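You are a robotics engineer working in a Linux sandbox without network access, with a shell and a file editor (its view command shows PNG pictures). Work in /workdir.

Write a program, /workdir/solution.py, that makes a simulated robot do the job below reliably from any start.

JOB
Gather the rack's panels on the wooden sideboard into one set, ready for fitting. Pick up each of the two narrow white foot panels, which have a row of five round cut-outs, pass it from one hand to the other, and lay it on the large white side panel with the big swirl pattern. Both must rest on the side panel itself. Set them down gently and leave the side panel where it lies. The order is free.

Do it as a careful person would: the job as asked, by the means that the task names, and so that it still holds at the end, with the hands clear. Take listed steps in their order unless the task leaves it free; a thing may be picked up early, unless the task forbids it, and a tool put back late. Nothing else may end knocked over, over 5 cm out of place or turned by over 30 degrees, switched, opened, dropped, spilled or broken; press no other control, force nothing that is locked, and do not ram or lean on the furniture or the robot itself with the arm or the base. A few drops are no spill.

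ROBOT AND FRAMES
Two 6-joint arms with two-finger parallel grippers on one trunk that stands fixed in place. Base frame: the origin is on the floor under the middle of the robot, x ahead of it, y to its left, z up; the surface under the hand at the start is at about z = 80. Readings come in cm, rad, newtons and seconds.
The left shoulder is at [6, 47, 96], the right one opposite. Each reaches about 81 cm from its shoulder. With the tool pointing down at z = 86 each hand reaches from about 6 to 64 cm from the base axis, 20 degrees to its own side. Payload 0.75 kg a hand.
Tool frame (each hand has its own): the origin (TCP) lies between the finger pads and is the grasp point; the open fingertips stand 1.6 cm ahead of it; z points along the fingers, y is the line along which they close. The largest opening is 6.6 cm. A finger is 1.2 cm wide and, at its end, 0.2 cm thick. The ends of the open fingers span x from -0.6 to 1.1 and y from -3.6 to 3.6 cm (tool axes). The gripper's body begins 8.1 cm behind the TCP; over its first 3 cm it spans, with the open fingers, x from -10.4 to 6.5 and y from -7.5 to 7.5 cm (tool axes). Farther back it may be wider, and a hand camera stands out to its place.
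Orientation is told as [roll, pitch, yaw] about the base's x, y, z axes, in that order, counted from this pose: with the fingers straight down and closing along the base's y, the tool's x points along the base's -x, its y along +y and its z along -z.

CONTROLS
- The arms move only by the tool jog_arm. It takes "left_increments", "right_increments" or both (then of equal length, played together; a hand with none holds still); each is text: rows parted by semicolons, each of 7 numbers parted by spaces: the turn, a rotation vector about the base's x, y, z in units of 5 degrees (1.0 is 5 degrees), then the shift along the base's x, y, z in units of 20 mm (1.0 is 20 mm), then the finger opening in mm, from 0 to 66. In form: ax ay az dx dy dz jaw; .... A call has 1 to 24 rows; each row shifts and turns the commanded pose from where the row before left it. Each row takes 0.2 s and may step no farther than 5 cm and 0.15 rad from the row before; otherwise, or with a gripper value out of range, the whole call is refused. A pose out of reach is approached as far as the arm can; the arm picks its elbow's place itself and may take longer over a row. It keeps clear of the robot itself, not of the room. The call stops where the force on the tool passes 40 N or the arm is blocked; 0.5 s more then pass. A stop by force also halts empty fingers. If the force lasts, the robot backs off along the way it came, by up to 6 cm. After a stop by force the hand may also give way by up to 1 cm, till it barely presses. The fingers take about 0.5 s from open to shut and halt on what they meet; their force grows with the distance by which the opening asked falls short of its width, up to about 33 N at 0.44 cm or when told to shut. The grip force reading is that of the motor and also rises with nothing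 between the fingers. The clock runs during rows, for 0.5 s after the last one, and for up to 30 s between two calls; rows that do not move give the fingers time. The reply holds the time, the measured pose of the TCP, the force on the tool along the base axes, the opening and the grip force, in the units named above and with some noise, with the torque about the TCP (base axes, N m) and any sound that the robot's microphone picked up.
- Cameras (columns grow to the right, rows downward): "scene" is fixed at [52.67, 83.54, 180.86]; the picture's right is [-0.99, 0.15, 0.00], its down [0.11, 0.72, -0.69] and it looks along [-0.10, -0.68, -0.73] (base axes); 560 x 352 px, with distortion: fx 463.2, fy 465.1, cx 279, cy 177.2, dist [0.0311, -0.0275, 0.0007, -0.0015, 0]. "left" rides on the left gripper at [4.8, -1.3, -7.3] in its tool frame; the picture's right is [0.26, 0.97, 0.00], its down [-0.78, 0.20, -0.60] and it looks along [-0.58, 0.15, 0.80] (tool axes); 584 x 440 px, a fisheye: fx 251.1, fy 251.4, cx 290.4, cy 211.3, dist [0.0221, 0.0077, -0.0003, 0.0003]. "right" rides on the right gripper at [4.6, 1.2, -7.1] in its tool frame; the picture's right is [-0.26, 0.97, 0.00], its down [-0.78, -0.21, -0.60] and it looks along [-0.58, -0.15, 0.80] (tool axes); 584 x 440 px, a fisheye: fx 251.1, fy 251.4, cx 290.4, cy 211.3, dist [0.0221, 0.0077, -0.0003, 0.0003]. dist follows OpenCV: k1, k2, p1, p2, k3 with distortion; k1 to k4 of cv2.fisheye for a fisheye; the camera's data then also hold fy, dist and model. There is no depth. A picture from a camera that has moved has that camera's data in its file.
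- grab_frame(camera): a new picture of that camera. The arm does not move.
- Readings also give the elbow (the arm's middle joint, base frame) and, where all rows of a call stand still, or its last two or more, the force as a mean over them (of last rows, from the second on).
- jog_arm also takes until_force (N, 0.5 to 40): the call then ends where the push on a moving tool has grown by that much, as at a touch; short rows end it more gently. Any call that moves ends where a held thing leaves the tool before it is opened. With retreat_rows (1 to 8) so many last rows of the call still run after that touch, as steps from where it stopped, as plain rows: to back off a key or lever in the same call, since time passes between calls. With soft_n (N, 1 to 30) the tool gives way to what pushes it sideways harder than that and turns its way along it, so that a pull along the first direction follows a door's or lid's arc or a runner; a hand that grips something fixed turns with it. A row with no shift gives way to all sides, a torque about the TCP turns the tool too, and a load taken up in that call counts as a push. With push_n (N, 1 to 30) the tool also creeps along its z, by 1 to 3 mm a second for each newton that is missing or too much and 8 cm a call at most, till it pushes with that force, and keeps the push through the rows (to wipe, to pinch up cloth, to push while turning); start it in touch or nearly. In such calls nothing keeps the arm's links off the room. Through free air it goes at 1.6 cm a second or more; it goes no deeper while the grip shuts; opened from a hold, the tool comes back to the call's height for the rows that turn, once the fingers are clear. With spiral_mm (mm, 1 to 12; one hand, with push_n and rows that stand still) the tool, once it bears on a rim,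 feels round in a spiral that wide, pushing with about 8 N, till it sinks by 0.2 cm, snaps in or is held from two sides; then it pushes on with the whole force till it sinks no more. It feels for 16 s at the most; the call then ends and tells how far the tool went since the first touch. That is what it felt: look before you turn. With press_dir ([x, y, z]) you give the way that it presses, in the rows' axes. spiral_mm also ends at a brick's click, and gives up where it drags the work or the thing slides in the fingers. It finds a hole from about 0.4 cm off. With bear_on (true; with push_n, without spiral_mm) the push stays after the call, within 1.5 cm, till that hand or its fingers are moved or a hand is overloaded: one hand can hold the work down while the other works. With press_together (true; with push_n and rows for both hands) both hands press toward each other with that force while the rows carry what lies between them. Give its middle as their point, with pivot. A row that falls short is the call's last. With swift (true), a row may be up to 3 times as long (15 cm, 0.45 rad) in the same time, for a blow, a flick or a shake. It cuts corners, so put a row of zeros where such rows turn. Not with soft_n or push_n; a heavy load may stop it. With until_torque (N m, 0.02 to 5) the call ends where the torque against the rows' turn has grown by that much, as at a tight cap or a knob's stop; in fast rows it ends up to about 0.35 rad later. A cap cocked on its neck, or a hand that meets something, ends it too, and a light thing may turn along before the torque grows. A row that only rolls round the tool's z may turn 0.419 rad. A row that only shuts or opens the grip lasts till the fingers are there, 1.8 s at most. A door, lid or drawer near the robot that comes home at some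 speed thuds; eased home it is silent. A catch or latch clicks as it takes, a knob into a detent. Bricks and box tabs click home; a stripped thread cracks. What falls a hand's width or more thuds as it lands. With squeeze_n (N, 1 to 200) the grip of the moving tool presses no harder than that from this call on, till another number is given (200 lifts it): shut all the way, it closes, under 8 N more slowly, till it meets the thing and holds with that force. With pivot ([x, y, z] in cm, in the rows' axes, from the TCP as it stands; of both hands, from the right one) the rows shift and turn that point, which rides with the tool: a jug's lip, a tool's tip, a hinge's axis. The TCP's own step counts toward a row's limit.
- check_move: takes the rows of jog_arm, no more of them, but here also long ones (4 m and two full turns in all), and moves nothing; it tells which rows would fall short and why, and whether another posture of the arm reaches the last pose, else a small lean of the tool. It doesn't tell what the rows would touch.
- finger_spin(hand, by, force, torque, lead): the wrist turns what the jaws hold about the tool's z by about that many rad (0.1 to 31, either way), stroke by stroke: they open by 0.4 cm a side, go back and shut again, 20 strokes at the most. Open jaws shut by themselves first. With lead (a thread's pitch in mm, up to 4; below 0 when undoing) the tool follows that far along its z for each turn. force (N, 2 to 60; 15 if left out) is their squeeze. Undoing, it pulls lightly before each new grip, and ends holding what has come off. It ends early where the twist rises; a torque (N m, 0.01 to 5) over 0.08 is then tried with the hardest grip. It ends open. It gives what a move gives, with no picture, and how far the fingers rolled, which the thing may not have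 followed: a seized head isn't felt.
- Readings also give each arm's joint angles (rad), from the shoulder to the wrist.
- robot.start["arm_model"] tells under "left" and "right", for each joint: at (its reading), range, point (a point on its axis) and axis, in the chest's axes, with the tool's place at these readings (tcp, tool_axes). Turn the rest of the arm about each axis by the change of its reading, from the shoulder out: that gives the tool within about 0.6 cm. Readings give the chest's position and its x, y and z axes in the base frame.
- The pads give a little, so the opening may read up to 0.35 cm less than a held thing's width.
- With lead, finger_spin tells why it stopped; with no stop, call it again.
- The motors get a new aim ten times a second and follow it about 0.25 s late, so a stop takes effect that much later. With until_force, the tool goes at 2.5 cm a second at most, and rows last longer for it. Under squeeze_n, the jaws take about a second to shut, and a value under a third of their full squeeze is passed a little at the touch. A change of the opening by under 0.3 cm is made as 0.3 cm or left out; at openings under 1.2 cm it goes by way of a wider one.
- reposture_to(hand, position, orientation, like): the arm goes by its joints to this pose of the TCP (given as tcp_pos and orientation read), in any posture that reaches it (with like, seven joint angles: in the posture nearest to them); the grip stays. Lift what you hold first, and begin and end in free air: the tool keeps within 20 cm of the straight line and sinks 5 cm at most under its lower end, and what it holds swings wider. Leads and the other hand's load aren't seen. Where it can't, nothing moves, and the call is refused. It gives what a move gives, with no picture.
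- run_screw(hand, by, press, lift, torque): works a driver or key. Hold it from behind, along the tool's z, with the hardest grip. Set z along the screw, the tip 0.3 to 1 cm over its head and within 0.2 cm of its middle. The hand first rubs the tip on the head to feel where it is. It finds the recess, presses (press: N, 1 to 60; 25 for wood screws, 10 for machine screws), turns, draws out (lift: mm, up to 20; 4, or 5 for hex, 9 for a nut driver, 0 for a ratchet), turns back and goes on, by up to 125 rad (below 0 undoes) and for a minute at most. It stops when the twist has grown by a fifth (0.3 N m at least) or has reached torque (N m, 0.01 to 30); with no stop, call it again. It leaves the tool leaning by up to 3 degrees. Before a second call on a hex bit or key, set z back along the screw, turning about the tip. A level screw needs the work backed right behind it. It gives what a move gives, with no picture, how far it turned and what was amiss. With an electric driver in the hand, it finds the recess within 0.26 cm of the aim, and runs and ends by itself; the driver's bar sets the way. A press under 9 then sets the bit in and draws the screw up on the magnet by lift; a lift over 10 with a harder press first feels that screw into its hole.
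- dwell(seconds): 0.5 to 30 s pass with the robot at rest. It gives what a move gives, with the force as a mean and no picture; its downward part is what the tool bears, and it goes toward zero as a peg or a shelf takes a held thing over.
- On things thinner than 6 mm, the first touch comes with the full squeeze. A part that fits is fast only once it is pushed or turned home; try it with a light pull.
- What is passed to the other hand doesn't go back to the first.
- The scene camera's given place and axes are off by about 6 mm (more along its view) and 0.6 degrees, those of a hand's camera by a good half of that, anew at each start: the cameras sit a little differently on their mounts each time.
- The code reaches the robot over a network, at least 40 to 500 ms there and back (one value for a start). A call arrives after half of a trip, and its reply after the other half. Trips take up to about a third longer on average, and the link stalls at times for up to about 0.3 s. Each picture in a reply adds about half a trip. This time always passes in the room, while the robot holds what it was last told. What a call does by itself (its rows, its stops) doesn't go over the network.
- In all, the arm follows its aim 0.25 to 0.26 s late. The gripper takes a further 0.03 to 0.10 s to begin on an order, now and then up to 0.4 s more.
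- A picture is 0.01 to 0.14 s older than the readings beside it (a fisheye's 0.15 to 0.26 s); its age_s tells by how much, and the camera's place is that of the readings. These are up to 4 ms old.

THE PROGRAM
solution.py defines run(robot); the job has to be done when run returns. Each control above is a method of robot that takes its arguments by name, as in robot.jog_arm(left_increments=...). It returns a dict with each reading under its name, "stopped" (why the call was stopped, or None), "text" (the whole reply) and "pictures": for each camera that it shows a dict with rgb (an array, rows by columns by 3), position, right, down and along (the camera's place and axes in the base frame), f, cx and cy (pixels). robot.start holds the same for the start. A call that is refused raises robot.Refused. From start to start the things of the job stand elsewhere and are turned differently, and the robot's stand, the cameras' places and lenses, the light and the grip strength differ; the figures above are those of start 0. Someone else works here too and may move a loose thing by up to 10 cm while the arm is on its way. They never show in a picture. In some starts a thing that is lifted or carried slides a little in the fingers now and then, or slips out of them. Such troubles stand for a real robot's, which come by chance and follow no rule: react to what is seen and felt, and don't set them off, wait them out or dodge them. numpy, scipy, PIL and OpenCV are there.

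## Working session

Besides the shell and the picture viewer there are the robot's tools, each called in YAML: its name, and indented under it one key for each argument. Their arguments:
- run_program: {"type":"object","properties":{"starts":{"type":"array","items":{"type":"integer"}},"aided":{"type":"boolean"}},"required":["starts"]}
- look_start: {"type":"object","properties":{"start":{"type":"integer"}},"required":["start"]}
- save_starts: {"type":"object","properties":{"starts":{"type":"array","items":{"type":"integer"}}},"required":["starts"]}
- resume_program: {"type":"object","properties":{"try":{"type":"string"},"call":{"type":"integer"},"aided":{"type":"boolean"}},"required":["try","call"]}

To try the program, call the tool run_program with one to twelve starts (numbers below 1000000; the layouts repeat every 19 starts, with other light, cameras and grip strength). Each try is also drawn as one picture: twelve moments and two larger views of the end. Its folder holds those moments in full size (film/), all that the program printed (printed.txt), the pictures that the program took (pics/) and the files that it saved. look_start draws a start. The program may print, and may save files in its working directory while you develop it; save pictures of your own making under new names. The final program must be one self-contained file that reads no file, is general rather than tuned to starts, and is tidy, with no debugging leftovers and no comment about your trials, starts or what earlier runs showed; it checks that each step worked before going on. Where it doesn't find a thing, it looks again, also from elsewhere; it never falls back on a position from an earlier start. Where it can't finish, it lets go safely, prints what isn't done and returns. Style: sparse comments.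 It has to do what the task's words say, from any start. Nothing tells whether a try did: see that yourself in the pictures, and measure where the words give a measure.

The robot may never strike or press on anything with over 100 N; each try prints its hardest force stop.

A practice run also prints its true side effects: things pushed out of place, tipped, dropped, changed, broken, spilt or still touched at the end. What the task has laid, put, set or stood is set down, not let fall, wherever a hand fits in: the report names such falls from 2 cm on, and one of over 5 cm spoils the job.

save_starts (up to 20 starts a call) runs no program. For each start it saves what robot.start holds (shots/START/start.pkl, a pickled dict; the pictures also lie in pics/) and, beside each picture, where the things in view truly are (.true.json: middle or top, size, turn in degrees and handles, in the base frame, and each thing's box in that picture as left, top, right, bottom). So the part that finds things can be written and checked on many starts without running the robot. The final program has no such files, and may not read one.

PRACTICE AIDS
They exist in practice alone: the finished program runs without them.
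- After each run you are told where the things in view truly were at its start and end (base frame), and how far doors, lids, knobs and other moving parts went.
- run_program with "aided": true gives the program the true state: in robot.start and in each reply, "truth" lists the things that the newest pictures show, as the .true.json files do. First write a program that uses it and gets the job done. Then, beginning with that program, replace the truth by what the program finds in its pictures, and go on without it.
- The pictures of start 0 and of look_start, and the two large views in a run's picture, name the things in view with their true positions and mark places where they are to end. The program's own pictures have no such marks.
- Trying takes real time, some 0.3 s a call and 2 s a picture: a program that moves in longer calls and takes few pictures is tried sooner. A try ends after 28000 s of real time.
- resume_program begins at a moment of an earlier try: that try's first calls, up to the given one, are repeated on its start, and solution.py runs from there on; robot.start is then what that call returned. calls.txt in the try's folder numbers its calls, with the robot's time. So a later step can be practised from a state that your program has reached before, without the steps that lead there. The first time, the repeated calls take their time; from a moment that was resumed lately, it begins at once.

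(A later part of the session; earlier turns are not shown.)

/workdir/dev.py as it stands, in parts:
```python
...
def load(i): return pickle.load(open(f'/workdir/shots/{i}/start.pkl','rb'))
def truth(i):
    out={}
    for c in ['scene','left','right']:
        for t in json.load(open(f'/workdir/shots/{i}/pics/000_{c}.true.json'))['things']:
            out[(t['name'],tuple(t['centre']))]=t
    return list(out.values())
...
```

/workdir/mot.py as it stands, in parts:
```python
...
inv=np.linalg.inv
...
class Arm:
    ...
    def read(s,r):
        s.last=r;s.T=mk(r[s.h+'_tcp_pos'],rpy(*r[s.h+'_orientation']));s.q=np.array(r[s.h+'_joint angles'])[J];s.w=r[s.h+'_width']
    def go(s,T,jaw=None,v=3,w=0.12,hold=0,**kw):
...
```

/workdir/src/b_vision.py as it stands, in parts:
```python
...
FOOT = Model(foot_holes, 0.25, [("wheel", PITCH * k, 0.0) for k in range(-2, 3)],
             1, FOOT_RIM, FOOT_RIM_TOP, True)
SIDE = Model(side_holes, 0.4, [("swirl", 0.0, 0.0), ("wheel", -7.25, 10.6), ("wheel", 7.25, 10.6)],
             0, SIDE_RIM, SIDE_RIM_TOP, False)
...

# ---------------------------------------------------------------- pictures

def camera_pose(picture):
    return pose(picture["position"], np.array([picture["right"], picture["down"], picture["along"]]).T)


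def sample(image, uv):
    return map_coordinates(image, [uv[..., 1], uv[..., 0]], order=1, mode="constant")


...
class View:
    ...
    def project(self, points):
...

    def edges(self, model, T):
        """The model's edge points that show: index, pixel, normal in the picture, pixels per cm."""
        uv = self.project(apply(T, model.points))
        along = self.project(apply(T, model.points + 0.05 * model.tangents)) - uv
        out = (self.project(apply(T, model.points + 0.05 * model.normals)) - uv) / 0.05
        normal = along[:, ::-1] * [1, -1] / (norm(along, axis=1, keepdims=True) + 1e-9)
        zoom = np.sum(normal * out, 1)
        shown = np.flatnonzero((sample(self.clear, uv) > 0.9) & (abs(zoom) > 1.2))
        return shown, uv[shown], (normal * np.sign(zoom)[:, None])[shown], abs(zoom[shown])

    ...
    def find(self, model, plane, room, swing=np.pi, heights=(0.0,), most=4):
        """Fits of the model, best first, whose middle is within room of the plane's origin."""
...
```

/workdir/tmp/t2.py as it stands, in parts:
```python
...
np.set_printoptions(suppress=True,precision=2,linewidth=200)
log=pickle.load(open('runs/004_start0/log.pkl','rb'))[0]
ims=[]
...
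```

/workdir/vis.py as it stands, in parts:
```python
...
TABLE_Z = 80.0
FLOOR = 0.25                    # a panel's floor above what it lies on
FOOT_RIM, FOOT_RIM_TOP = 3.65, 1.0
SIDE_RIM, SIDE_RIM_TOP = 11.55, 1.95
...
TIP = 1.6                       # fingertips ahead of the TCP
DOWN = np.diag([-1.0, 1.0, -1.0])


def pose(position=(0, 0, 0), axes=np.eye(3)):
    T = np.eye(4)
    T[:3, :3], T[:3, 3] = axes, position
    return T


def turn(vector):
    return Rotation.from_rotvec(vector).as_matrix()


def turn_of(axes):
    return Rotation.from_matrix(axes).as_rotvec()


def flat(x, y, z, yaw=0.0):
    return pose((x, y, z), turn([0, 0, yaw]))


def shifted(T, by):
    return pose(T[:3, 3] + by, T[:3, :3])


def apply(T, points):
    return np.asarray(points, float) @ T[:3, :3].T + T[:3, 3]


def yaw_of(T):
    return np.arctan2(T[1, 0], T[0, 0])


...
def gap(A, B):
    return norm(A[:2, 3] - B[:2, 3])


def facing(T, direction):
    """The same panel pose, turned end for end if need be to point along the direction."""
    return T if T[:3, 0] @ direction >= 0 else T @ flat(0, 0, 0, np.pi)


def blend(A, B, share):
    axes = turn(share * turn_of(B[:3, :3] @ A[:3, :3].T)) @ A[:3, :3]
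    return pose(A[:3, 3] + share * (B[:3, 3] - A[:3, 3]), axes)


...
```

View /workdir/tmp/a.png

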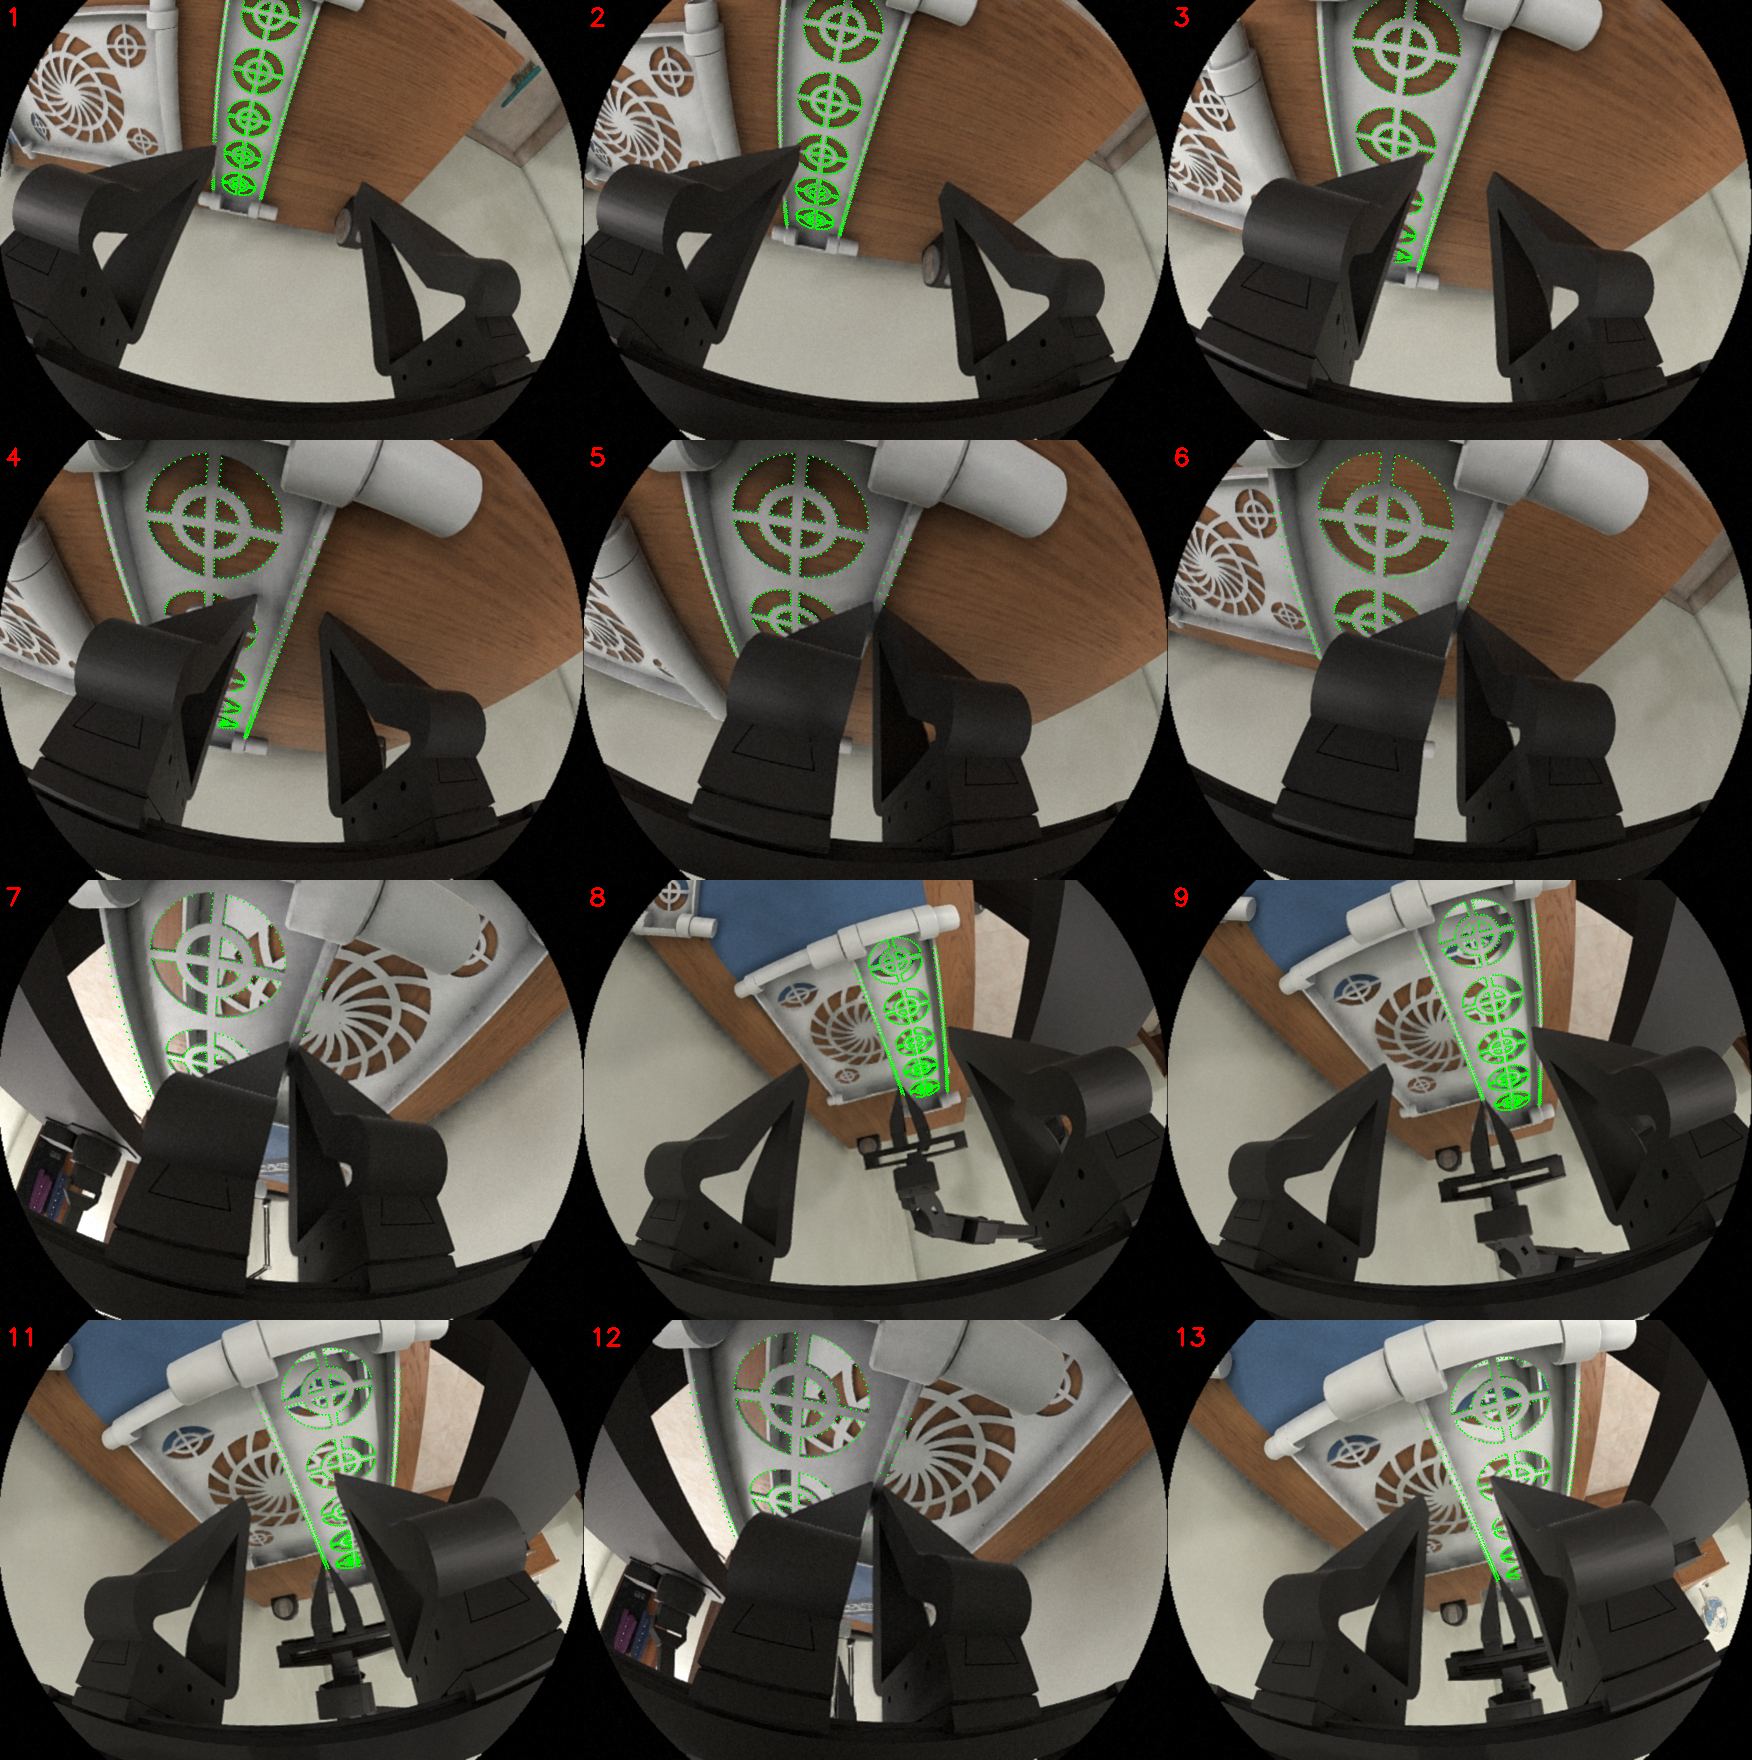

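```bash
cd /workdir && cat > src/c_fingers.py <<'EOF'

def finger_outline(width):
    """Points on the edges of both fingers, their directions, and a point inside each (tool frame)."""
    near, far = np.array([0.5, 0, TIP]), np.array([-0.5, 0, TIP])
    lines = [(near + [0, 0.18, 0], np.array([0.362, 0.97, -2.0]), np.linspace(0.1, 1, 14)),
             (far, np.array([-0.962, 0.27, -2.5]), np.linspace(0.1, 1, 14)),
             (near, far - near, np.linspace(0.15, 0.85, 10))]
    points = np.vstack([start + np.outer(shares, run) for start, run, shares in lines])
    runs = np.vstack([np.tile(run / norm(run), (len(shares), 1)) for _, run, shares in lines])
    inside = np.tile([0.2, 0.3, 0.2], (len(points), 1))
    half, mirror = np.array([0, width / 2, 0]), np.array([1, -1, 1])
    return [np.vstack([a, a * mirror]) for a in (points + half, runs, inside + half)]


def camera_error(picture, tool, width):
    """How far the camera truly lies from its given place (tool axes), judged by the fingers, and the share of them seen."""
    view = View(picture)
    points, runs, inside = finger_outline(width)

    def pixels(error, of=points):
        return view.project(apply(tool, of - np.asarray(error)[..., None, :]))

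    along = pixels(np.zeros(3), points + 0.05 * runs) - pixels(np.zeros(3))
    normal = along[:, ::-1] * [1, -1] / norm(along, axis=1, keepdims=True)
    normal *= np.sign(np.sum(normal * (pixels(np.zeros(3)) - pixels(np.zeros(3), inside)), 1))[:, None]

    def rise(image, uv, normal):
        return sample(image, uv + normal) - sample(image, uv - normal)

    steps = np.arange(-1.3, 1.31, 0.1)
    grid = np.stack(np.meshgrid(steps, steps, steps[::2]), -1).reshape(-1, 3) @ (inv(tool) @ view.camera)[:3, :3].T
    shade = np.log(cv2.GaussianBlur(view.bright, (0, 0), 1.2) + 10)
    error = grid[np.tanh(4 * rise(shade, pixels(grid), 1.5 * normal)).mean(1).argmax()]
    for reach in (4.0, 3.0, 2.0):
        offsets = np.arange(-reach, reach + 0.01, 0.1)
        uv = pixels(error)
        rises = rise(view.bright, uv[:, None] + offsets[:, None] * normal[:, None], normal[:, None])
        found = offsets[rises.argmax(1)]
        seen = (rises.max(1) > 3 * view.noise) & (abs(found) < reach - 0.05)
        weight = seen / np.hypot(1, 3 * found / reach)
        jacobian = np.stack([np.sum((pixels(error + 0.01 * e) - uv) * normal, 1) / 0.01 for e in np.eye(3)], 1)
        error = error + np.linalg.lstsq(jacobian * weight[:, None], found * weight, rcond=None)[0]
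    return error, np.mean(seen & (abs(found) < 1))

EOF
cat src/a_geom.py src/b_vision.py src/c_fingers.py > vis.py
cat > tmp/t3.py <<'EOF'
import sys,time,pickle; sys.path.insert(0,'/workdir')
from vis import *
import dev
np.set_printoptions(suppress=True,precision=2,linewidth=200)
ims=[]
def one(tag,p,tool,w):
    t0=time.time(); e,s=camera_error(p,tool,w); print(tag,e,'%.2f %.1fs'%(s,time.time()-t0))
    im=cv2.resize(p['rgb'],None,fx=1.5,fy=1.5,interpolation=cv2.INTER_CUBIC)
    for u in View(p).project(apply(tool,finger_outline(w)[0]-e)): cv2.circle(im,tuple(int(round(((x+.5)*1.5-.5)*4)) for x in u),3,(0,255,0),-1,shift=2)
    im=im[190:400,230:640].copy(); cv2.putText(im,tag,(5,20),0,0.6,(255,0,0),2); ims.append(im)
for i in range(19):
    d=dev.load(i)
    for h in ('left','right'):
        tool=pose(d[h+'_tcp_pos'],Rotation.from_euler('xyz',d[h+'_orientation']).as_matrix()@DOWN)
        one('%d%s'%(i,h[0]),d['pictures'][h],tool,d[h+'_width'])
log=pickle.load(open('runs/004_start0/log.pkl','rb'))[0]
for i in (0,1,2,3,4,8,9,11,13,6): one('L%d%s'%(i,log[i]['hand'][0]),log[i],log[i]['tool'],log[i]['w'])
cv2.imwrite('tmp/a.png',np.vstack([np.hstack(ims[k:k+4]) for k in range(0,24,4)])[:,:,::-1])
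cv2.imwrite('tmp/b.png',np.vstack([np.hstack(ims[k:k+4]) for k in range(24,48,4)])[:,:,::-1])
EOF
python3 tmp/t3.py
```

```text
0l [ 0.17  0.11 -0.79] 1.00 0.1s
0r [ 0.35  0.11 -0.86] 0.99 0.1s
1l [-0.25  0.16 -0.21] 1.00 0.1s
1r [-0.28  0.12 -0.3 ] 1.00 0.1s
2l [-0.51  0.3   0.35] 0.95 0.1s
2r [-0.41 -0.1  -0.26] 0.99 0.1s
3l [-0.36 -0.    0.08] 0.93 0.1s
3r [-0.26 -0.11  0.31] 1.00 0.1s
4l [-0.2  -0.15  0.16] 0.93 0.1s
4r [-0.34 -0.38  0.65] 0.97 0.1s
5l [-0.55 -0.    0.26] 0.96 0.1s
5r [-0.46  0.08 -0.36] 0.95 0.2s
6l [-0.46 -0.29  0.43] 0.84 0.1s
6r [ 0.46 -0.02 -0.82] 0.96 0.1s
7l [-0.41  0.11  0.43] 0.97 0.1s
7r [-0.56 -0.04 -0.3 ] 0.97 0.1s
8l [-0.48  0.27 -0.14] 0.99 0.1s
8r [-0.62  0.21 -0.17] 0.97 0.1s
9l [-0.15  0.02 -0.11] 0.95 0.1s
9r [-0.43  0.17  0.29] 0.93 0.1s
10l [ 0.22  0.04 -0.29] 1.00 0.1s
10r [ 0.1  -0.08 -0.5 ] 0.95 0.1s
11l [-0.3   0.01 -0.53] 0.95 0.1s
11r [-0.77 -0.1   0.87] 0.99 0.1s
12l [-0.22  0.03 -0.24] 0.99 0.1s
12r [-0.4  -0.27 -0.05] 0.96 0.2s
13l [-0.78  0.24  0.44] 0.96 0.1s
13r [-1.02  0.22  1.17] 0.97 0.1s
14l [-0.06  0.02 -0.55] 0.99 0.1s
14r [-0.72 -0.26  0.2 ] 0.96 0.1s
15l [ 0.21 -0.63 -1.17] 0.92 0.1s
15r [-0.17  0.2   0.15] 0.95 0.1s
16l [-0.52 -0.08  0.54] 0.93 0.1s
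16r [-0.55  0.25  0.38] 0.92 0.1s
17l [-0.02 -0.35 -0.36] 0.92 0.1s
17r [-0.26 -0.4  -0.18] 0.96 0.1s
18l [-0.21  0.1   0.05] 0.95 0.1s
18r [-0.2  -0.24  0.03] 0.96 0.1s
L0r [ 0.36  0.1  -0.89] 0.96 0.1s
L1l [ 0.22  0.11 -0.79] 0.86 0.2s
L2l [ 0.18  0.08 -0.78] 0.91 0.1s
L3l [ 0.24  0.04 -0.91] 0.96 0.1s
L4l [ 0.22  0.08 -0.86] 0.99 0.1s
L8r [ 0.39  0.07 -0.86] 0.87 0.1s
L9r [ 0.36  0.11 -0.89] 0.95 0.1s
L11r [ 0.39  0.07 -0.93] 0.99 0.1s
L13r [ 0.42  0.11 -1.01] 0.89 0.1s
L6l [-1.06  0.38  2.12] 0.67 0.1s
```

View /workdir/tmp/a.png

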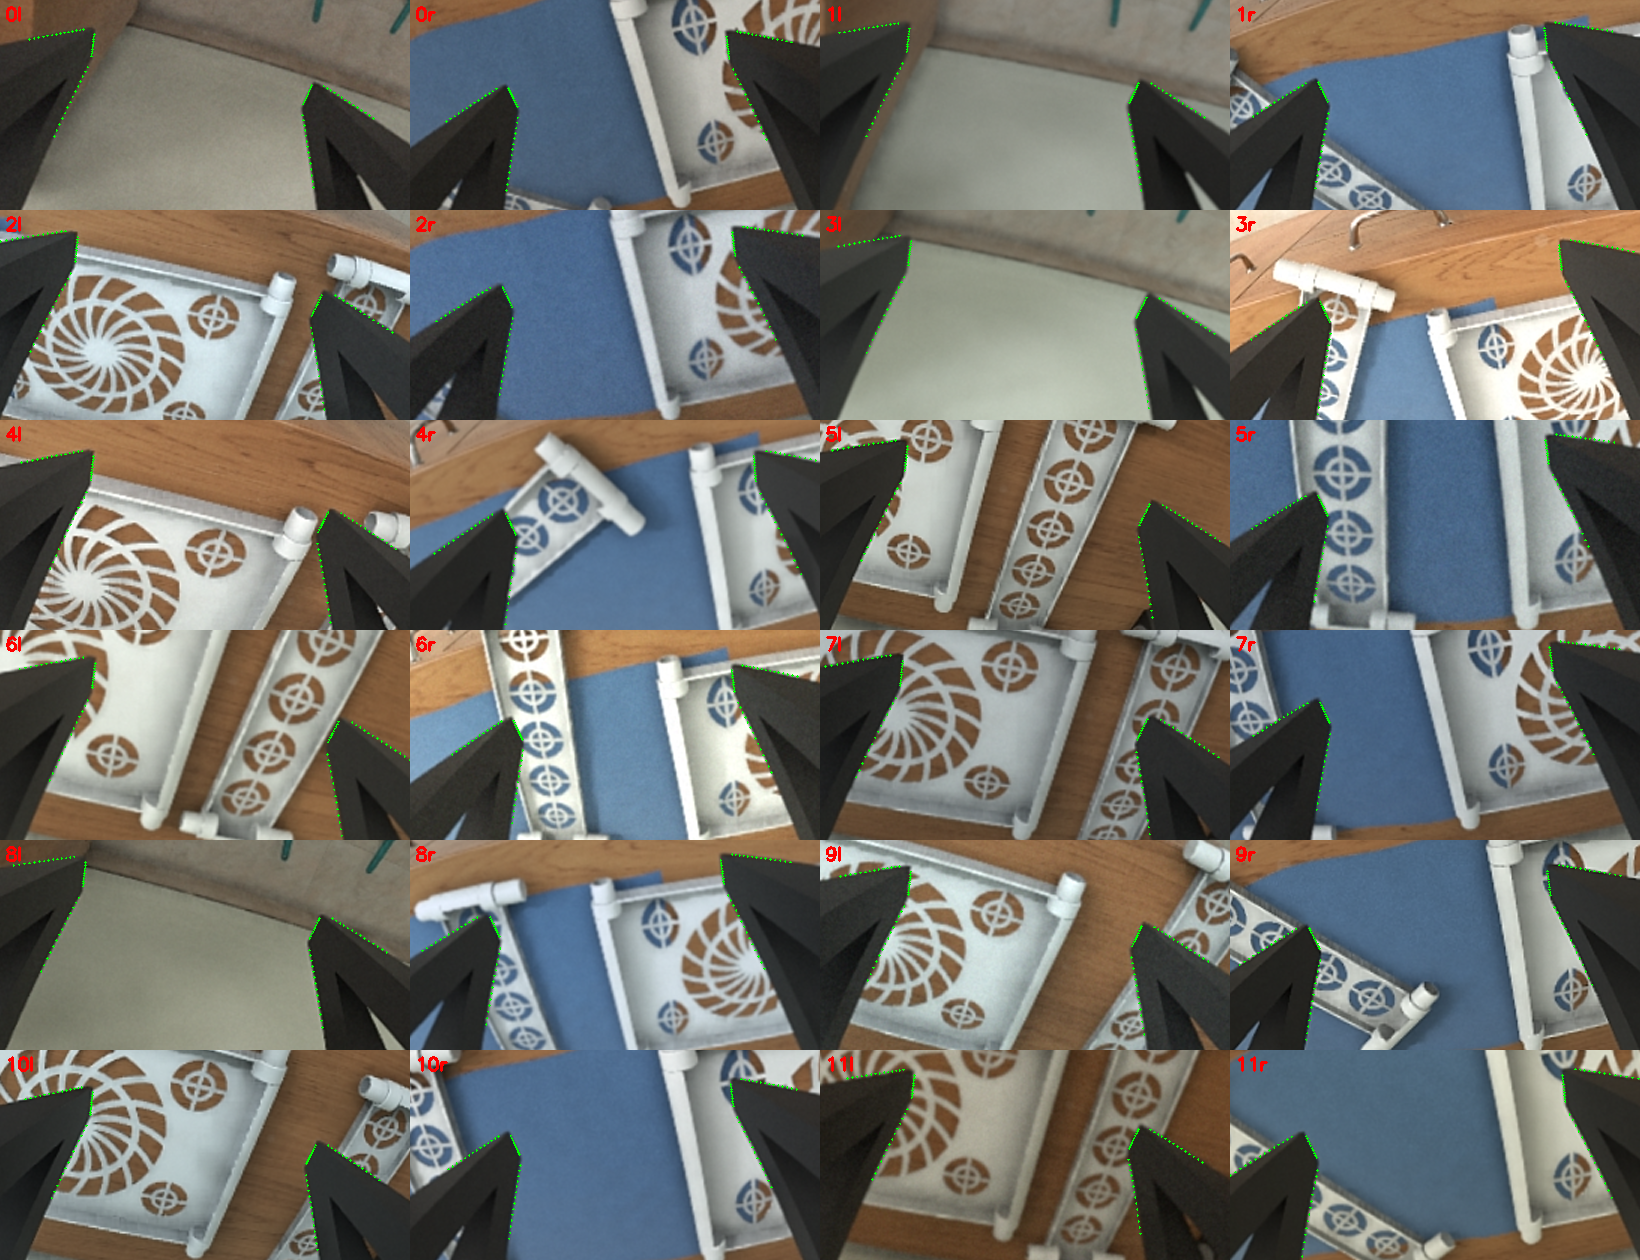

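View /workdir/tmp/b.png

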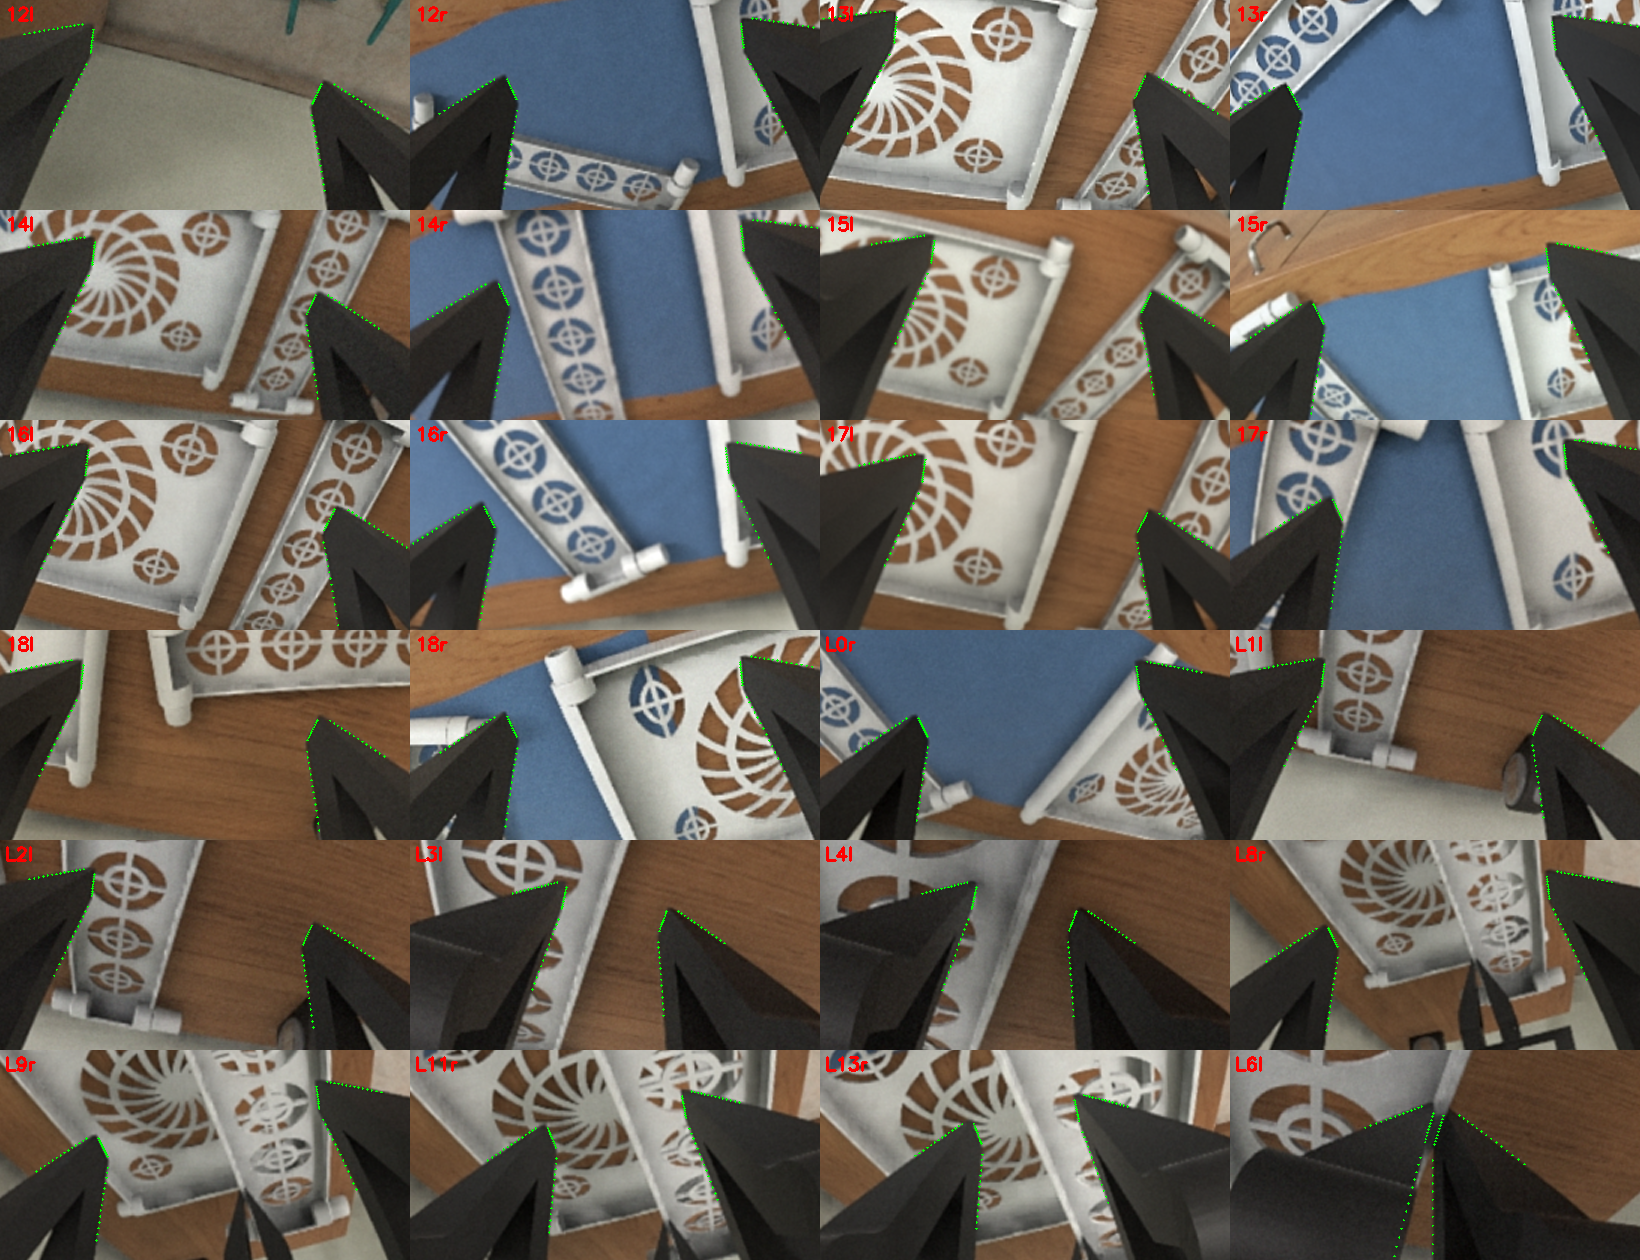

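```bash
cd /workdir && python3 - <<'EOF'
import re
s=open('src/c_fingers.py').read()
s=s.replace("np.meshgrid(steps, steps, steps[::2])","np.meshgrid(steps, steps, 1.6 * steps[::2])")
open('src/c_fingers.py','w').write(s)
s=open('src/b_vision.py').read()
s=s.replace('''    def edges(self, model, T):''','''    def hide(self, foot):
        """Leave out what a foot panel covers."""
        run = np.linspace(-17, 17, 18)
        for near, far in zip(run, run[1:]):
            block = [(x, y, z) for x in (near, far) for y in (-3.9, 3.9) for z in (0, FOOT_RIM_TOP)]
            cv2.fillConvexPoly(self.clear, cv2.convexHull(self.project(apply(foot, block)).astype(np.int32)), 0)

    def edges(self, model, T):''')
s=s.rstrip('\n')+'''

    def best(self, model, plane, room, swing=np.pi, heights=(-1.5, 1.5), accept=lambda T: True):
        """The pose of the best sound fit, or None."""
        for fit in self.find(model, plane, room, swing, heights):
            if fit.score > 60 and fit.quality > (0.4 if self.fisheye else 0.3) and accept(fit.T):
                return fit.T
        return None

'''
open('src/b_vision.py','w').write(s)
EOF
cat > src/d_arm.py <<'EOF'

# ---------------------------------------------------------------- arms

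class Trouble(Exception):
    """A step did not work out."""


class Arm:
    """One arm. Its readings are some degrees off, so it works by what its own camera sees."""

    def __init__(self, robot, hand, arms):
        self.robot, self.hand, self.arms = robot, hand, arms
        self.side = 1 if hand == "left" else -1
        start = robot.start
        self.shoulder = np.add(start["chest position"], start["arm_model"][hand]["point"][1])
        self.read(start)
        self.aim, self.jaw = self.tool, WIDE
        self.mount = inv(self.tool) @ camera_pose(start["pictures"][hand])
        self.error, self.trust = camera_error(start["pictures"][hand], self.tool, self.width)
        self.held = None            # pose of the held panel in the tool frame
        self.lamp_y = -np.inf

    def read(self, reply):
        axes = Rotation.from_euler("xyz", reply[self.hand + "_orientation"]).as_matrix() @ DOWN
        self.tool = pose(reply[self.hand + "_tcp_pos"], axes)
        self.width = reply[self.hand + "_width"]

    @property
    def holding(self):
        return self.jaw == 0 and 0.08 < self.width < 0.6

    def look(self):
        picture = self.robot.grab_frame(camera=self.hand)["pictures"][self.hand]
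        self.tool = camera_pose(picture) @ inv(self.mount)
        if self.trust < 0.85 and self.width > 6:
            self.error, self.trust = max((self.error, self.trust), camera_error(picture, self.tool, self.width),
                                         key=lambda found: found[1])
        return View(picture, self.tool[:3, :3] @ self.error)

    def stretch(self, tool):
        return norm(apply(tool, WRIST) - self.shoulder)

    def under_lamp(self, tool):
        _, y, z = apply(tool, WRIST)
        return shifted(tool, [0, 0, min(0, LAMP_Z + max(0, y - self.lamp_y) - z)])

    def follow(self, poses, jaw=None, speed=3.5, rest=1):
        """Lead the commanded pose through the poses, by at most speed cm a row."""
        self.jaw = self.jaw if jaw is None else jaw
        path = [self.aim]
        for a, b in zip([self.aim] + poses, poses):
            count = int(max(norm(b[:3, 3] - a[:3, 3]), 30 * norm(turn_of(b[:3, :3] @ a[:3, :3].T))) / speed) + 1
            path += [self.under_lamp(blend(a, b, (k + 1) / count)) for k in range(count)]
        path += [path[-1]] * rest
        rows = [np.r_[np.degrees(turn_of(b[:3, :3] @ a[:3, :3].T)) / 5, (b[:3, 3] - a[:3, 3]) / 2, self.jaw]
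                for a, b in zip(path, path[1:])]
        for first in range(0, len(rows), 24):
            text = ";".join(" ".join("%.5f" % n for n in row) for row in rows[first:first + 24])
            reply = self.robot.jog_arm(**{self.hand + "_increments": text})
            for arm in self.arms:
                arm.read(reply)
            if reply["stopped"]:
                self.aim = self.tool
                raise Trouble("the %s arm stopped: %s" % (self.hand, reply["stopped"]))
            self.aim = path[min(first + 24, len(rows))]

    def move(self, target, **how):
        self.follow([target], **how)

    def nudge(self, target, **how):
        """Move the command by what the tool still lacks, which makes up for friction and sag."""
        axes = target[:3, :3] @ self.tool[:3, :3].T @ self.aim[:3, :3]
        self.move(pose(self.aim[:3, 3] + target[:3, 3] - self.tool[:3, 3], axes), **how)

    def rise(self, by, **how):
        self.move(shifted(self.tool, [0, 0, by]), **how)

    def set_jaw(self, jaw):
        self.move(self.aim, jaw=jaw, rest=4)

    def viewpoint(self, point, distance=27.0):
        """A tool pose within reach from which the camera sees the point above the fingers."""
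        heading = turn([0, 0, np.arctan2(*(point - self.shoulder)[1::-1])])
        for lean in np.radians(np.arange(15, 51, 5)):
            axes = heading @ turn([0, -lean, 0])
            camera = point + distance * axes @ turn([0, -0.2, 0])[:, 2]
            tool = pose(camera - axes @ DOWN @ self.mount[:3, 3], axes @ DOWN)
            if self.stretch(tool) < REACH - 3:
                return tool
        toward = self.shoulder - apply(tool, WRIST)
        return shifted(tool, toward * [1, 1, 0] * (1 - (REACH - 3) / norm(toward)))

    def grip(self, panel, height):
        """The tool pose with the fingertips astride the panel's rim, this high above its floor."""
        return panel @ pose((-GRIP_AT, self.side * FOOT_RIM, height), turn([0, -LEAN, 0]) @ DOWN) @ pose(-PINCH)

    def off_grip(self, panel):
        """Where the fingertips are from their place on the rim: along, across and above the floor."""
        return apply(inv(panel) @ self.tool, PINCH) - [-GRIP_AT, self.side * FOOT_RIM, 0]

EOF
cat > src/e_job.py <<'EOF'

# ---------------------------------------------------------------- the job

class Job:
    def __init__(self, robot):
        self.robot = robot
        self.arms = []
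        self.arms += [Arm(robot, hand, self.arms) for hand in ("left", "right")]
        self.side = None
        self.laid = {}              # by the hand that laid it: pose of a foot panel on the side panel
        self.loose = None           # last known pose of the foot panel in work

    # ------------------------------------------------------------ finding

    def scene(self):
        return View(self.robot.grab_frame(camera="scene")["pictures"]["scene"])

    def find_side(self, scene):
        board = flat(50, 0, TABLE_Z + FLOOR)
        side = scene.best(SIDE, board, (22, 45), heights=(0,))
        for y in (0, 15, -15):
            for arm in self.arms:
                if side is None:
                    arm.move(arm.viewpoint(board[:3, 3] + [0, y + 8 * arm.side, 0]))
                    side = arm.look().best(SIDE, board, (22, 45))
        if side is None:
            raise Trouble("the side panel is not to be seen")
        self.side = levelled(side, TABLE_Z + FLOOR)
        self.wall_x = side[0, 3] + WALL
        self.arms[1].lamp_y = side[1, 3] - LAMP_Y

    def is_laid(self, foot):
        for laid in self.laid.values():
            other = self.side @ laid
            if gap(foot, other) < 4 and abs(foot[:3, 0] @ other[:3, 1]) < 0.2:
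                return True
        return False

    def guess_foot(self, arm, scene):
        """Where the scene camera sees a foot panel on this arm's side, else the middle of that side."""
        area = flat(*self.side[:3, 3] + [0, 33 * arm.side, 0])
        foot = scene.best(FOOT, area, (20, 28), heights=(0,), accept=lambda T: not self.is_laid(T))
        return area if foot is None else foot

    def find_foot(self, arm):
        centre = np.r_[self.loose[:2, 3], TABLE_Z + FLOOR]
        for by in ((0, 0), (-6, -12), (-6, 12), (4, 0), (0, -24), (0, 24)):
            point = centre + [by[0], by[1] * arm.side, 0]
            arm.move(arm.viewpoint(point), jaw=WIDE)
            foot = arm.look().best(FOOT, flat(*point), (20, 24), heights=(-1.5, 1.5, 4),
                                   accept=lambda T: not self.is_laid(T))
            if foot is not None:
                return foot
        raise Trouble("the foot panel is not to be seen")

    def see_again(self, arm, foot):
        view = arm.look()
        for room, swing in (((4, 4), 0.2), ((14, 14), 1.0)):
            seen = view.best(FOOT, foot, room, swing, (-1.5, 0, 1.5), lambda T: not self.is_laid(T))
            if seen is not None:
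                return facing(seen, foot[:3, 0])
        raise Trouble("the foot panel is no longer in view")

    # ------------------------------------------------------------ taking

    def take(self, arm, foot, depth):
        """Bring the fingers down astride the rim, looking again at each height, and pinch it."""
        heights, stage = (9.0, 3.8, 1.5, depth), 0
        arm.move(arm.grip(foot, heights[0]), jaw=WIDE)
        for _ in range(14):
            seen = self.see_again(arm, foot)
            moved, foot = gap(seen, foot) > 2.5, seen
            self.loose = foot
            along, across, height = arm.off_grip(foot)
            if arm.stretch(arm.grip(foot, 0)) > REACH + 1:
                raise Trouble("the foot panel is out of reach")
            if moved or (stage > 1 and abs(across) > 1.1):
                stage = 0
                arm.rise(max(0.0, 6 - height))
                arm.move(arm.grip(foot, heights[0]), jaw=WIDE)
                continue
            if stage == 3 and height < 0.45:
                break
            if stage == 0 or (abs(along) < 1.0 and abs(across) < 0.6):
                stage = min(stage + 1, 3)
            arm.nudge(arm.grip(foot, heights[stage]), jaw=NARROW, speed=2.0 if stage < 2 else 0.7)
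        else:
            raise Trouble("the fingers did not get to the rim")
        arm.set_jaw(0)
        arm.held = inv(arm.tool) @ foot
        self.check_grip(arm)

    def check_grip(self, arm):
        """Make sure that the panel is in the fingers, and see how it sits there."""
        if not arm.holding:
            raise Trouble("the %s hand is empty" % arm.hand)
        self.loose = self.see_again(arm, arm.tool @ arm.held)
        arm.held = inv(arm.tool) @ self.loose

    def pick(self, arm):
        foot = self.find_foot(arm)
        outward = foot[:3, 3] - arm.shoulder
        self.take(arm, facing(foot, outward + [norm(outward), 0, 0]), -0.1)

    def carry(self, arm, goal):
        """Lift the panel and swing it to the goal, with its ends short of the wall."""
        start = arm.tool @ arm.held
        start = shifted(start, [0, 0, max(0.0, CARRY_Z - start[2, 3])])
        limit = max(self.wall_x - 3, farthest(start), farthest(goal))
        halfway = flat(*(start[:3, 3] + goal[:3, 3]) / 2, (yaw_of(start) + yaw_of(goal)) / 2)
        path = [blend(a, b, share) for a, b in ((start, halfway), (halfway, goal)) for share in np.linspace(0, 1, 5)]
        path = [shifted(T, [min(0, limit - farthest(T)), 0, 0]) for T in path[:4] + path[5:]]
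        arm.follow([T @ inv(arm.held) for T in path], speed=2.0)
        self.check_grip(arm)

    def let_go(self, arm):
        arm.set_jaw(NARROW)
        arm.held = None
        arm.rise(2.5, speed=0.8, rest=0)
        arm.rise(6, rest=0)

    def hand_over(self, giver, taker):
        meeting = flat(min(self.side[0, 3] - 4, 46), 0, CARRY_Z, -giver.side * np.pi / 2)
        self.carry(giver, meeting)
        self.take(taker, self.loose @ flat(0, 0, 0, np.pi), 0.15)

    # ------------------------------------------------------------ laying

    def watch(self, watcher, foot):
        """The poses of the side panel and of a foot panel above it, from one picture."""
        view = watcher.look()
        foot = view.best(FOOT, foot, (6, 6), 0.3, (-2, 0, 2), lambda T: not self.is_laid(T))
        if foot is None:
            raise Trouble("the foot panel does not show above the side panel")
        view.hide(foot)
        side = view.best(SIDE, self.side, (12, 12))
        if side is None:
            raise Trouble("the side panel does not show")
        side = facing(side, [1, 0, 0])
        return side, facing(foot, side[:3, 0])

    def lay(self, arm, watcher):
        place = flat(0, arm.side * SLOT, LAID_Z)
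        watcher.move(watcher.viewpoint(apply(self.side, [0, 0.4 * arm.side * SLOT, 2]), 30.0), jaw=WIDE)
        self.carry(arm, shifted(facing(self.side, [1, 0, 0]) @ place, [0, 0, CARRY_Z - TABLE_Z - FLOOR - LAID_Z]))
        heights, stage = (4.0, 1.5, -0.4), 0
        foot = self.loose
        for _ in range(10):
            side, foot = self.watch(watcher, foot)
            off = inv(place) @ inv(side) @ foot
            near, far = apply(off, [[-SIDE_RIM, 0, 0], [SIDE_RIM, 0, 0]])
            if stage == 2 and max(near[2], far[2]) < 0.5:
                break
            if near[2] < heights[stage] + 1.5 and max(abs(near[1]), abs(far[1])) < 0.6 and abs(off[0, 3]) < 0.8:
                stage = min(stage + 1, 2)
            goal = side @ place @ flat(0, 0, heights[stage])
            arm.nudge(arm.tool @ arm.held @ inv(foot) @ goal @ inv(arm.held), speed=(1.2, 0.8, 0.35)[stage])
            foot = goal
            if not arm.holding:
                raise Trouble("the %s hand is empty" % arm.hand)
        else:
            raise Trouble("the foot panel did not come down in its place")
        self.let_go(arm)
        side, foot = self.watch(watcher, foot)
        self.laid[arm] = inv(side) @ foot
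        self.park(arm)

    def park(self, arm):
        arm.move(arm.viewpoint(self.side[:3, 3] + [0, 33 * arm.side, 0]), jaw=WIDE)

    def transfer(self, giver, taker):
        self.pick(giver)
        self.hand_over(giver, taker)
        self.let_go(giver)
        self.lay(taker, giver)

    def do(self):
        scene = View(self.robot.start["pictures"]["scene"])
        self.find_side(scene)
        left, right = self.arms
        self.park(right)
        for giver, taker in ((left, right), (right, left)):
            self.loose = self.guess_foot(giver, scene)
            self.park(taker)
            self.transfer(giver, taker)


def run(robot):
    Job(robot).do()
EOF
python3 - <<'EOF'
s=open('/workdir/src/a_geom.py').read()
s=s.replace('''DOWN = np.diag([-1.0, 1.0, -1.0])
''','''DOWN = np.diag([-1.0, 1.0, -1.0])
PINCH = np.array([0.5, 0, TIP])  # lowest corner of the fingertips when the tool leans
WRIST, REACH = np.array([0, 0, -20.0]), 58.5
GRIP_AT, LEAN = 9.0, np.radians(20)
WIDE, NARROW = 66, 30           # finger openings, mm
CARRY_Z = 90.5
SLOT, LAID_Z = 7.6, SIDE_RIM_TOP + FLOOR
WALL, LAMP_Y, LAMP_Z = 22.0, 58.0, 106.0    # behind and right of the side panel; wrist height under the lamp
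''')
s=s.replace('''def blend(A''','''def levelled(T, z):
    return flat(T[0, 3], T[1, 3], z, yaw_of(T))


def farthest(foot):
    """The largest x that a foot panel takes up, with its pegs."""
    return foot[0, 3] + 17 * abs(foot[0, 0]) + 6.5 * abs(foot[0, 1])


def blend(A''')
open('/workdir/src/a_geom.py','w').write(s)
EOF
cat > src/z_debug.py <<'EOF'


# ---- development hooks (not part of the final program)
import time as _time, pickle as _pickle
np.set_printoptions(suppress=True, precision=2, linewidth=220)
_state = {"n": 0, "truth": None, "t": 0}


def _fmt(T):
    e = np.degrees(Rotation.from_matrix(T[:3, :3]).as_euler("xyz"))
    return "[%.2f %.2f %.2f | r%.1f p%.1f y%.1f]" % (*T[:3, 3], *e)


class _Spy:
    def __init__(self, robot):
        self._r, self.start, self.Refused = robot, robot.start, robot.Refused

    def __getattr__(self, name):
        f = getattr(self._r, name)

        def call(**kw):
            r = f(**kw)
            _state["n"] += 1
            _state["t"] = r.get("t", _state["t"])
            if name == "grab_frame":
                tr = [(t["name"][6:10], t["centre"], t["yaw"], t["tilt"]) for t in r.get("truth", []) if "panel" in t["name"] and "goal" not in t["name"]]
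                if tr != _state["truth"] and tr:
                    print("      TRUTH", tr)
                _state["truth"] = tr
                print("  #%d pic %s" % (_state["n"], kw["camera"]))
            elif name == "jog_arm":
                for h in ("left", "right"):
                    if h + "_increments" in kw:
                        print("  #%d t%.1f %s rows%d -> %s F%s w%.2f g%.0f %s" % (_state["n"], r["t"], h[0], kw[h + "_increments"].count(";") + 1, r[h + "_tcp_pos"], r[h + "_ft_force"], r[h + "_width"], r[h + "_gripper_force"], r["stopped"] or ""))
                extra = [l for l in r["text"].splitlines() if not l.startswith(("t:", "left_", "right_", "chest"))]
                if extra:
                    print("      TEXT", extra)
            return r
        return call


_find = View.find
def _find2(self, model, *a, **k):
    t0 = _time.process_time()
    fits = _find(self, model, *a, **k)
    print("      find %s %.1fs" % ("FOOT" if model is FOOT else "SIDE", _time.process_time() - t0), " ".join("%d/%.2f/%d %s" % (f.score, f.quality, f.count, _fmt(f.T)) for f in fits[:1]), [int(f.score) for f in fits[1:]])
    return fits
View.find = _find2

_off = Arm.off_grip
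def _off2(self, panel):
    o = _off(self, panel)
    print("      off_grip", o, np.degrees(turn_of(panel[:3, :3].T @ self.tool[:3, :3] @ self.grip(panel, 0)[:3, :3].T @ panel[:3, :3])))
    return o
Arm.off_grip = _off2


def _wrap(name):
    f = getattr(Job, name)

    def g(self, *a, **k):
        print("==", name, " ".join(x.hand if isinstance(x, Arm) else _fmt(x) if isinstance(x, np.ndarray) and x.shape == (4, 4) else "" for x in a))
        r = f(self, *a, **k)
        if name == "check_grip":
            a[0].off_grip(self.loose)
        if name == "watch" and r is not None:
            print("      REL", _fmt(inv(r[0]) @ r[1]))
        return r
    setattr(Job, name, g)


for _n in ("find_foot", "take", "check_grip", "carry", "let_go", "hand_over", "watch", "lay", "park", "recover", "inspect", "put_down"):
    if hasattr(Job, _n):
        _wrap(_n)
_run = run


def run(robot):
    _run(_Spy(robot))
    print("END t", _state["t"], "calls", _state["n"])
EOF
cat > build.sh <<'EOF'
#!/bin/bash
cd /workdir
cat src/a_geom.py src/b_vision.py src/c_fingers.py src/d_arm.py src/e_job.py > vis.py
if [ "$1" = final ]; then cp vis.py solution.py; else cat vis.py src/z_debug.py > solution.py; fi
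python3 -c "import solution"
EOF
chmod +x build.sh && ./build.sh && python3 - <<'EOF'
import sys; sys.path.insert(0,'/workdir')
import dev
for i in range(19):
    print(i,[(t['name'][6:10],t['centre'][:2],t['yaw']) for t in dev.truth(i) if 'panel' in t['name']])
EOF
```

```text
0 [('foot', [48.0, 30.5], 90.0), ('side', [48.0, 5.0], -180.0), ('foot', [53.8, -35.5], 141.0)]
1 [('foot', [53.0, 30.5], 90.0), ('side', [53.0, 5.0], 180.0), ('foot', [51.7, -33.2], -61.0)]
2 [('foot', [48.0, 25.5], 90.0), ('side', [48.0, 0.0], -180.0), ('foot', [52.0, -44.8], -65.0)]
3 [('foot', [53.0, 25.5], 90.0), ('side', [53.0, 0.0], 180.0), ('foot', [47.3, -33.1], -123.0)]
4 [('foot', [54.2, 32.9], 93.0), ('side', [53.0, 5.0], 180.0), ('foot', [47.7, -34.8], 27.0)]
5 [('foot', [48.0, 25.5], 90.0), ('side', [48.0, 0.0], 180.0), ('foot', [43.0, -29.4], 76.0)]
6 [('foot', [44.6, 30.2], 88.0), ('side', [48.0, 5.0], -180.0), ('foot', [41.5, -25.5], 78.0)]
7 [('foot', [49.5, 30.8], -87.0), ('side', [48.0, 5.0], -180.0), ('foot', [43.3, -30.5], 80.0)]
8 [('foot', [52.1, 30.5], 90.0), ('side', [48.0, 0.0], -180.0), ('foot', [49.4, -29.7], 89.0)]
9 [('foot', [49.1, 29.7], -91.0), ('side', [53.0, 0.0], -180.0), ('foot', [46.4, -39.5], -51.0)]
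10 [('foot', [51.7, 35.4], 88.0), ('side', [48.0, 5.0], 180.0), ('foot', [45.8, -36.2], 80.0)]
11 [('foot', [48.0, 35.5], 90.0), ('side', [48.0, 10.0], -180.0), ('foot', [50.3, -28.8], 125.0)]
12 [('foot', [53.0, 25.5], 90.0), ('side', [53.0, 0.0], -180.0), ('foot', [58.2, -36.9], 146.0)]
13 [('foot', [45.2, 33.7], 82.0), ('side', [48.0, 5.0], -180.0), ('foot', [37.9, -34.9], 24.0)]
14 [('foot', [48.0, 35.5], 90.0), ('side', [48.0, 10.0], -180.0), ('foot', [50.0, -21.5], -97.0)]
15 [('foot', [51.8, 33.6], 76.0), ('side', [53.0, 5.0], -180.0), ('foot', [53.5, -36.5], 102.0)]
16 [('foot', [48.0, 25.5], 90.0), ('side', [48.0, 0.0], 180.0), ('foot', [45.5, -33.3], 107.0)]
17 [('foot', [45.7, 39.4], -91.0), ('side', [48.0, 10.0], -180.0), ('foot', [45.3, -23.9], 51.0)]
18 [('foot', [41.7, 36.7], -162.0), ('side', [48.0, 0.0], -180.0), ('foot', [51.7, -33.4], -108.0)]
```

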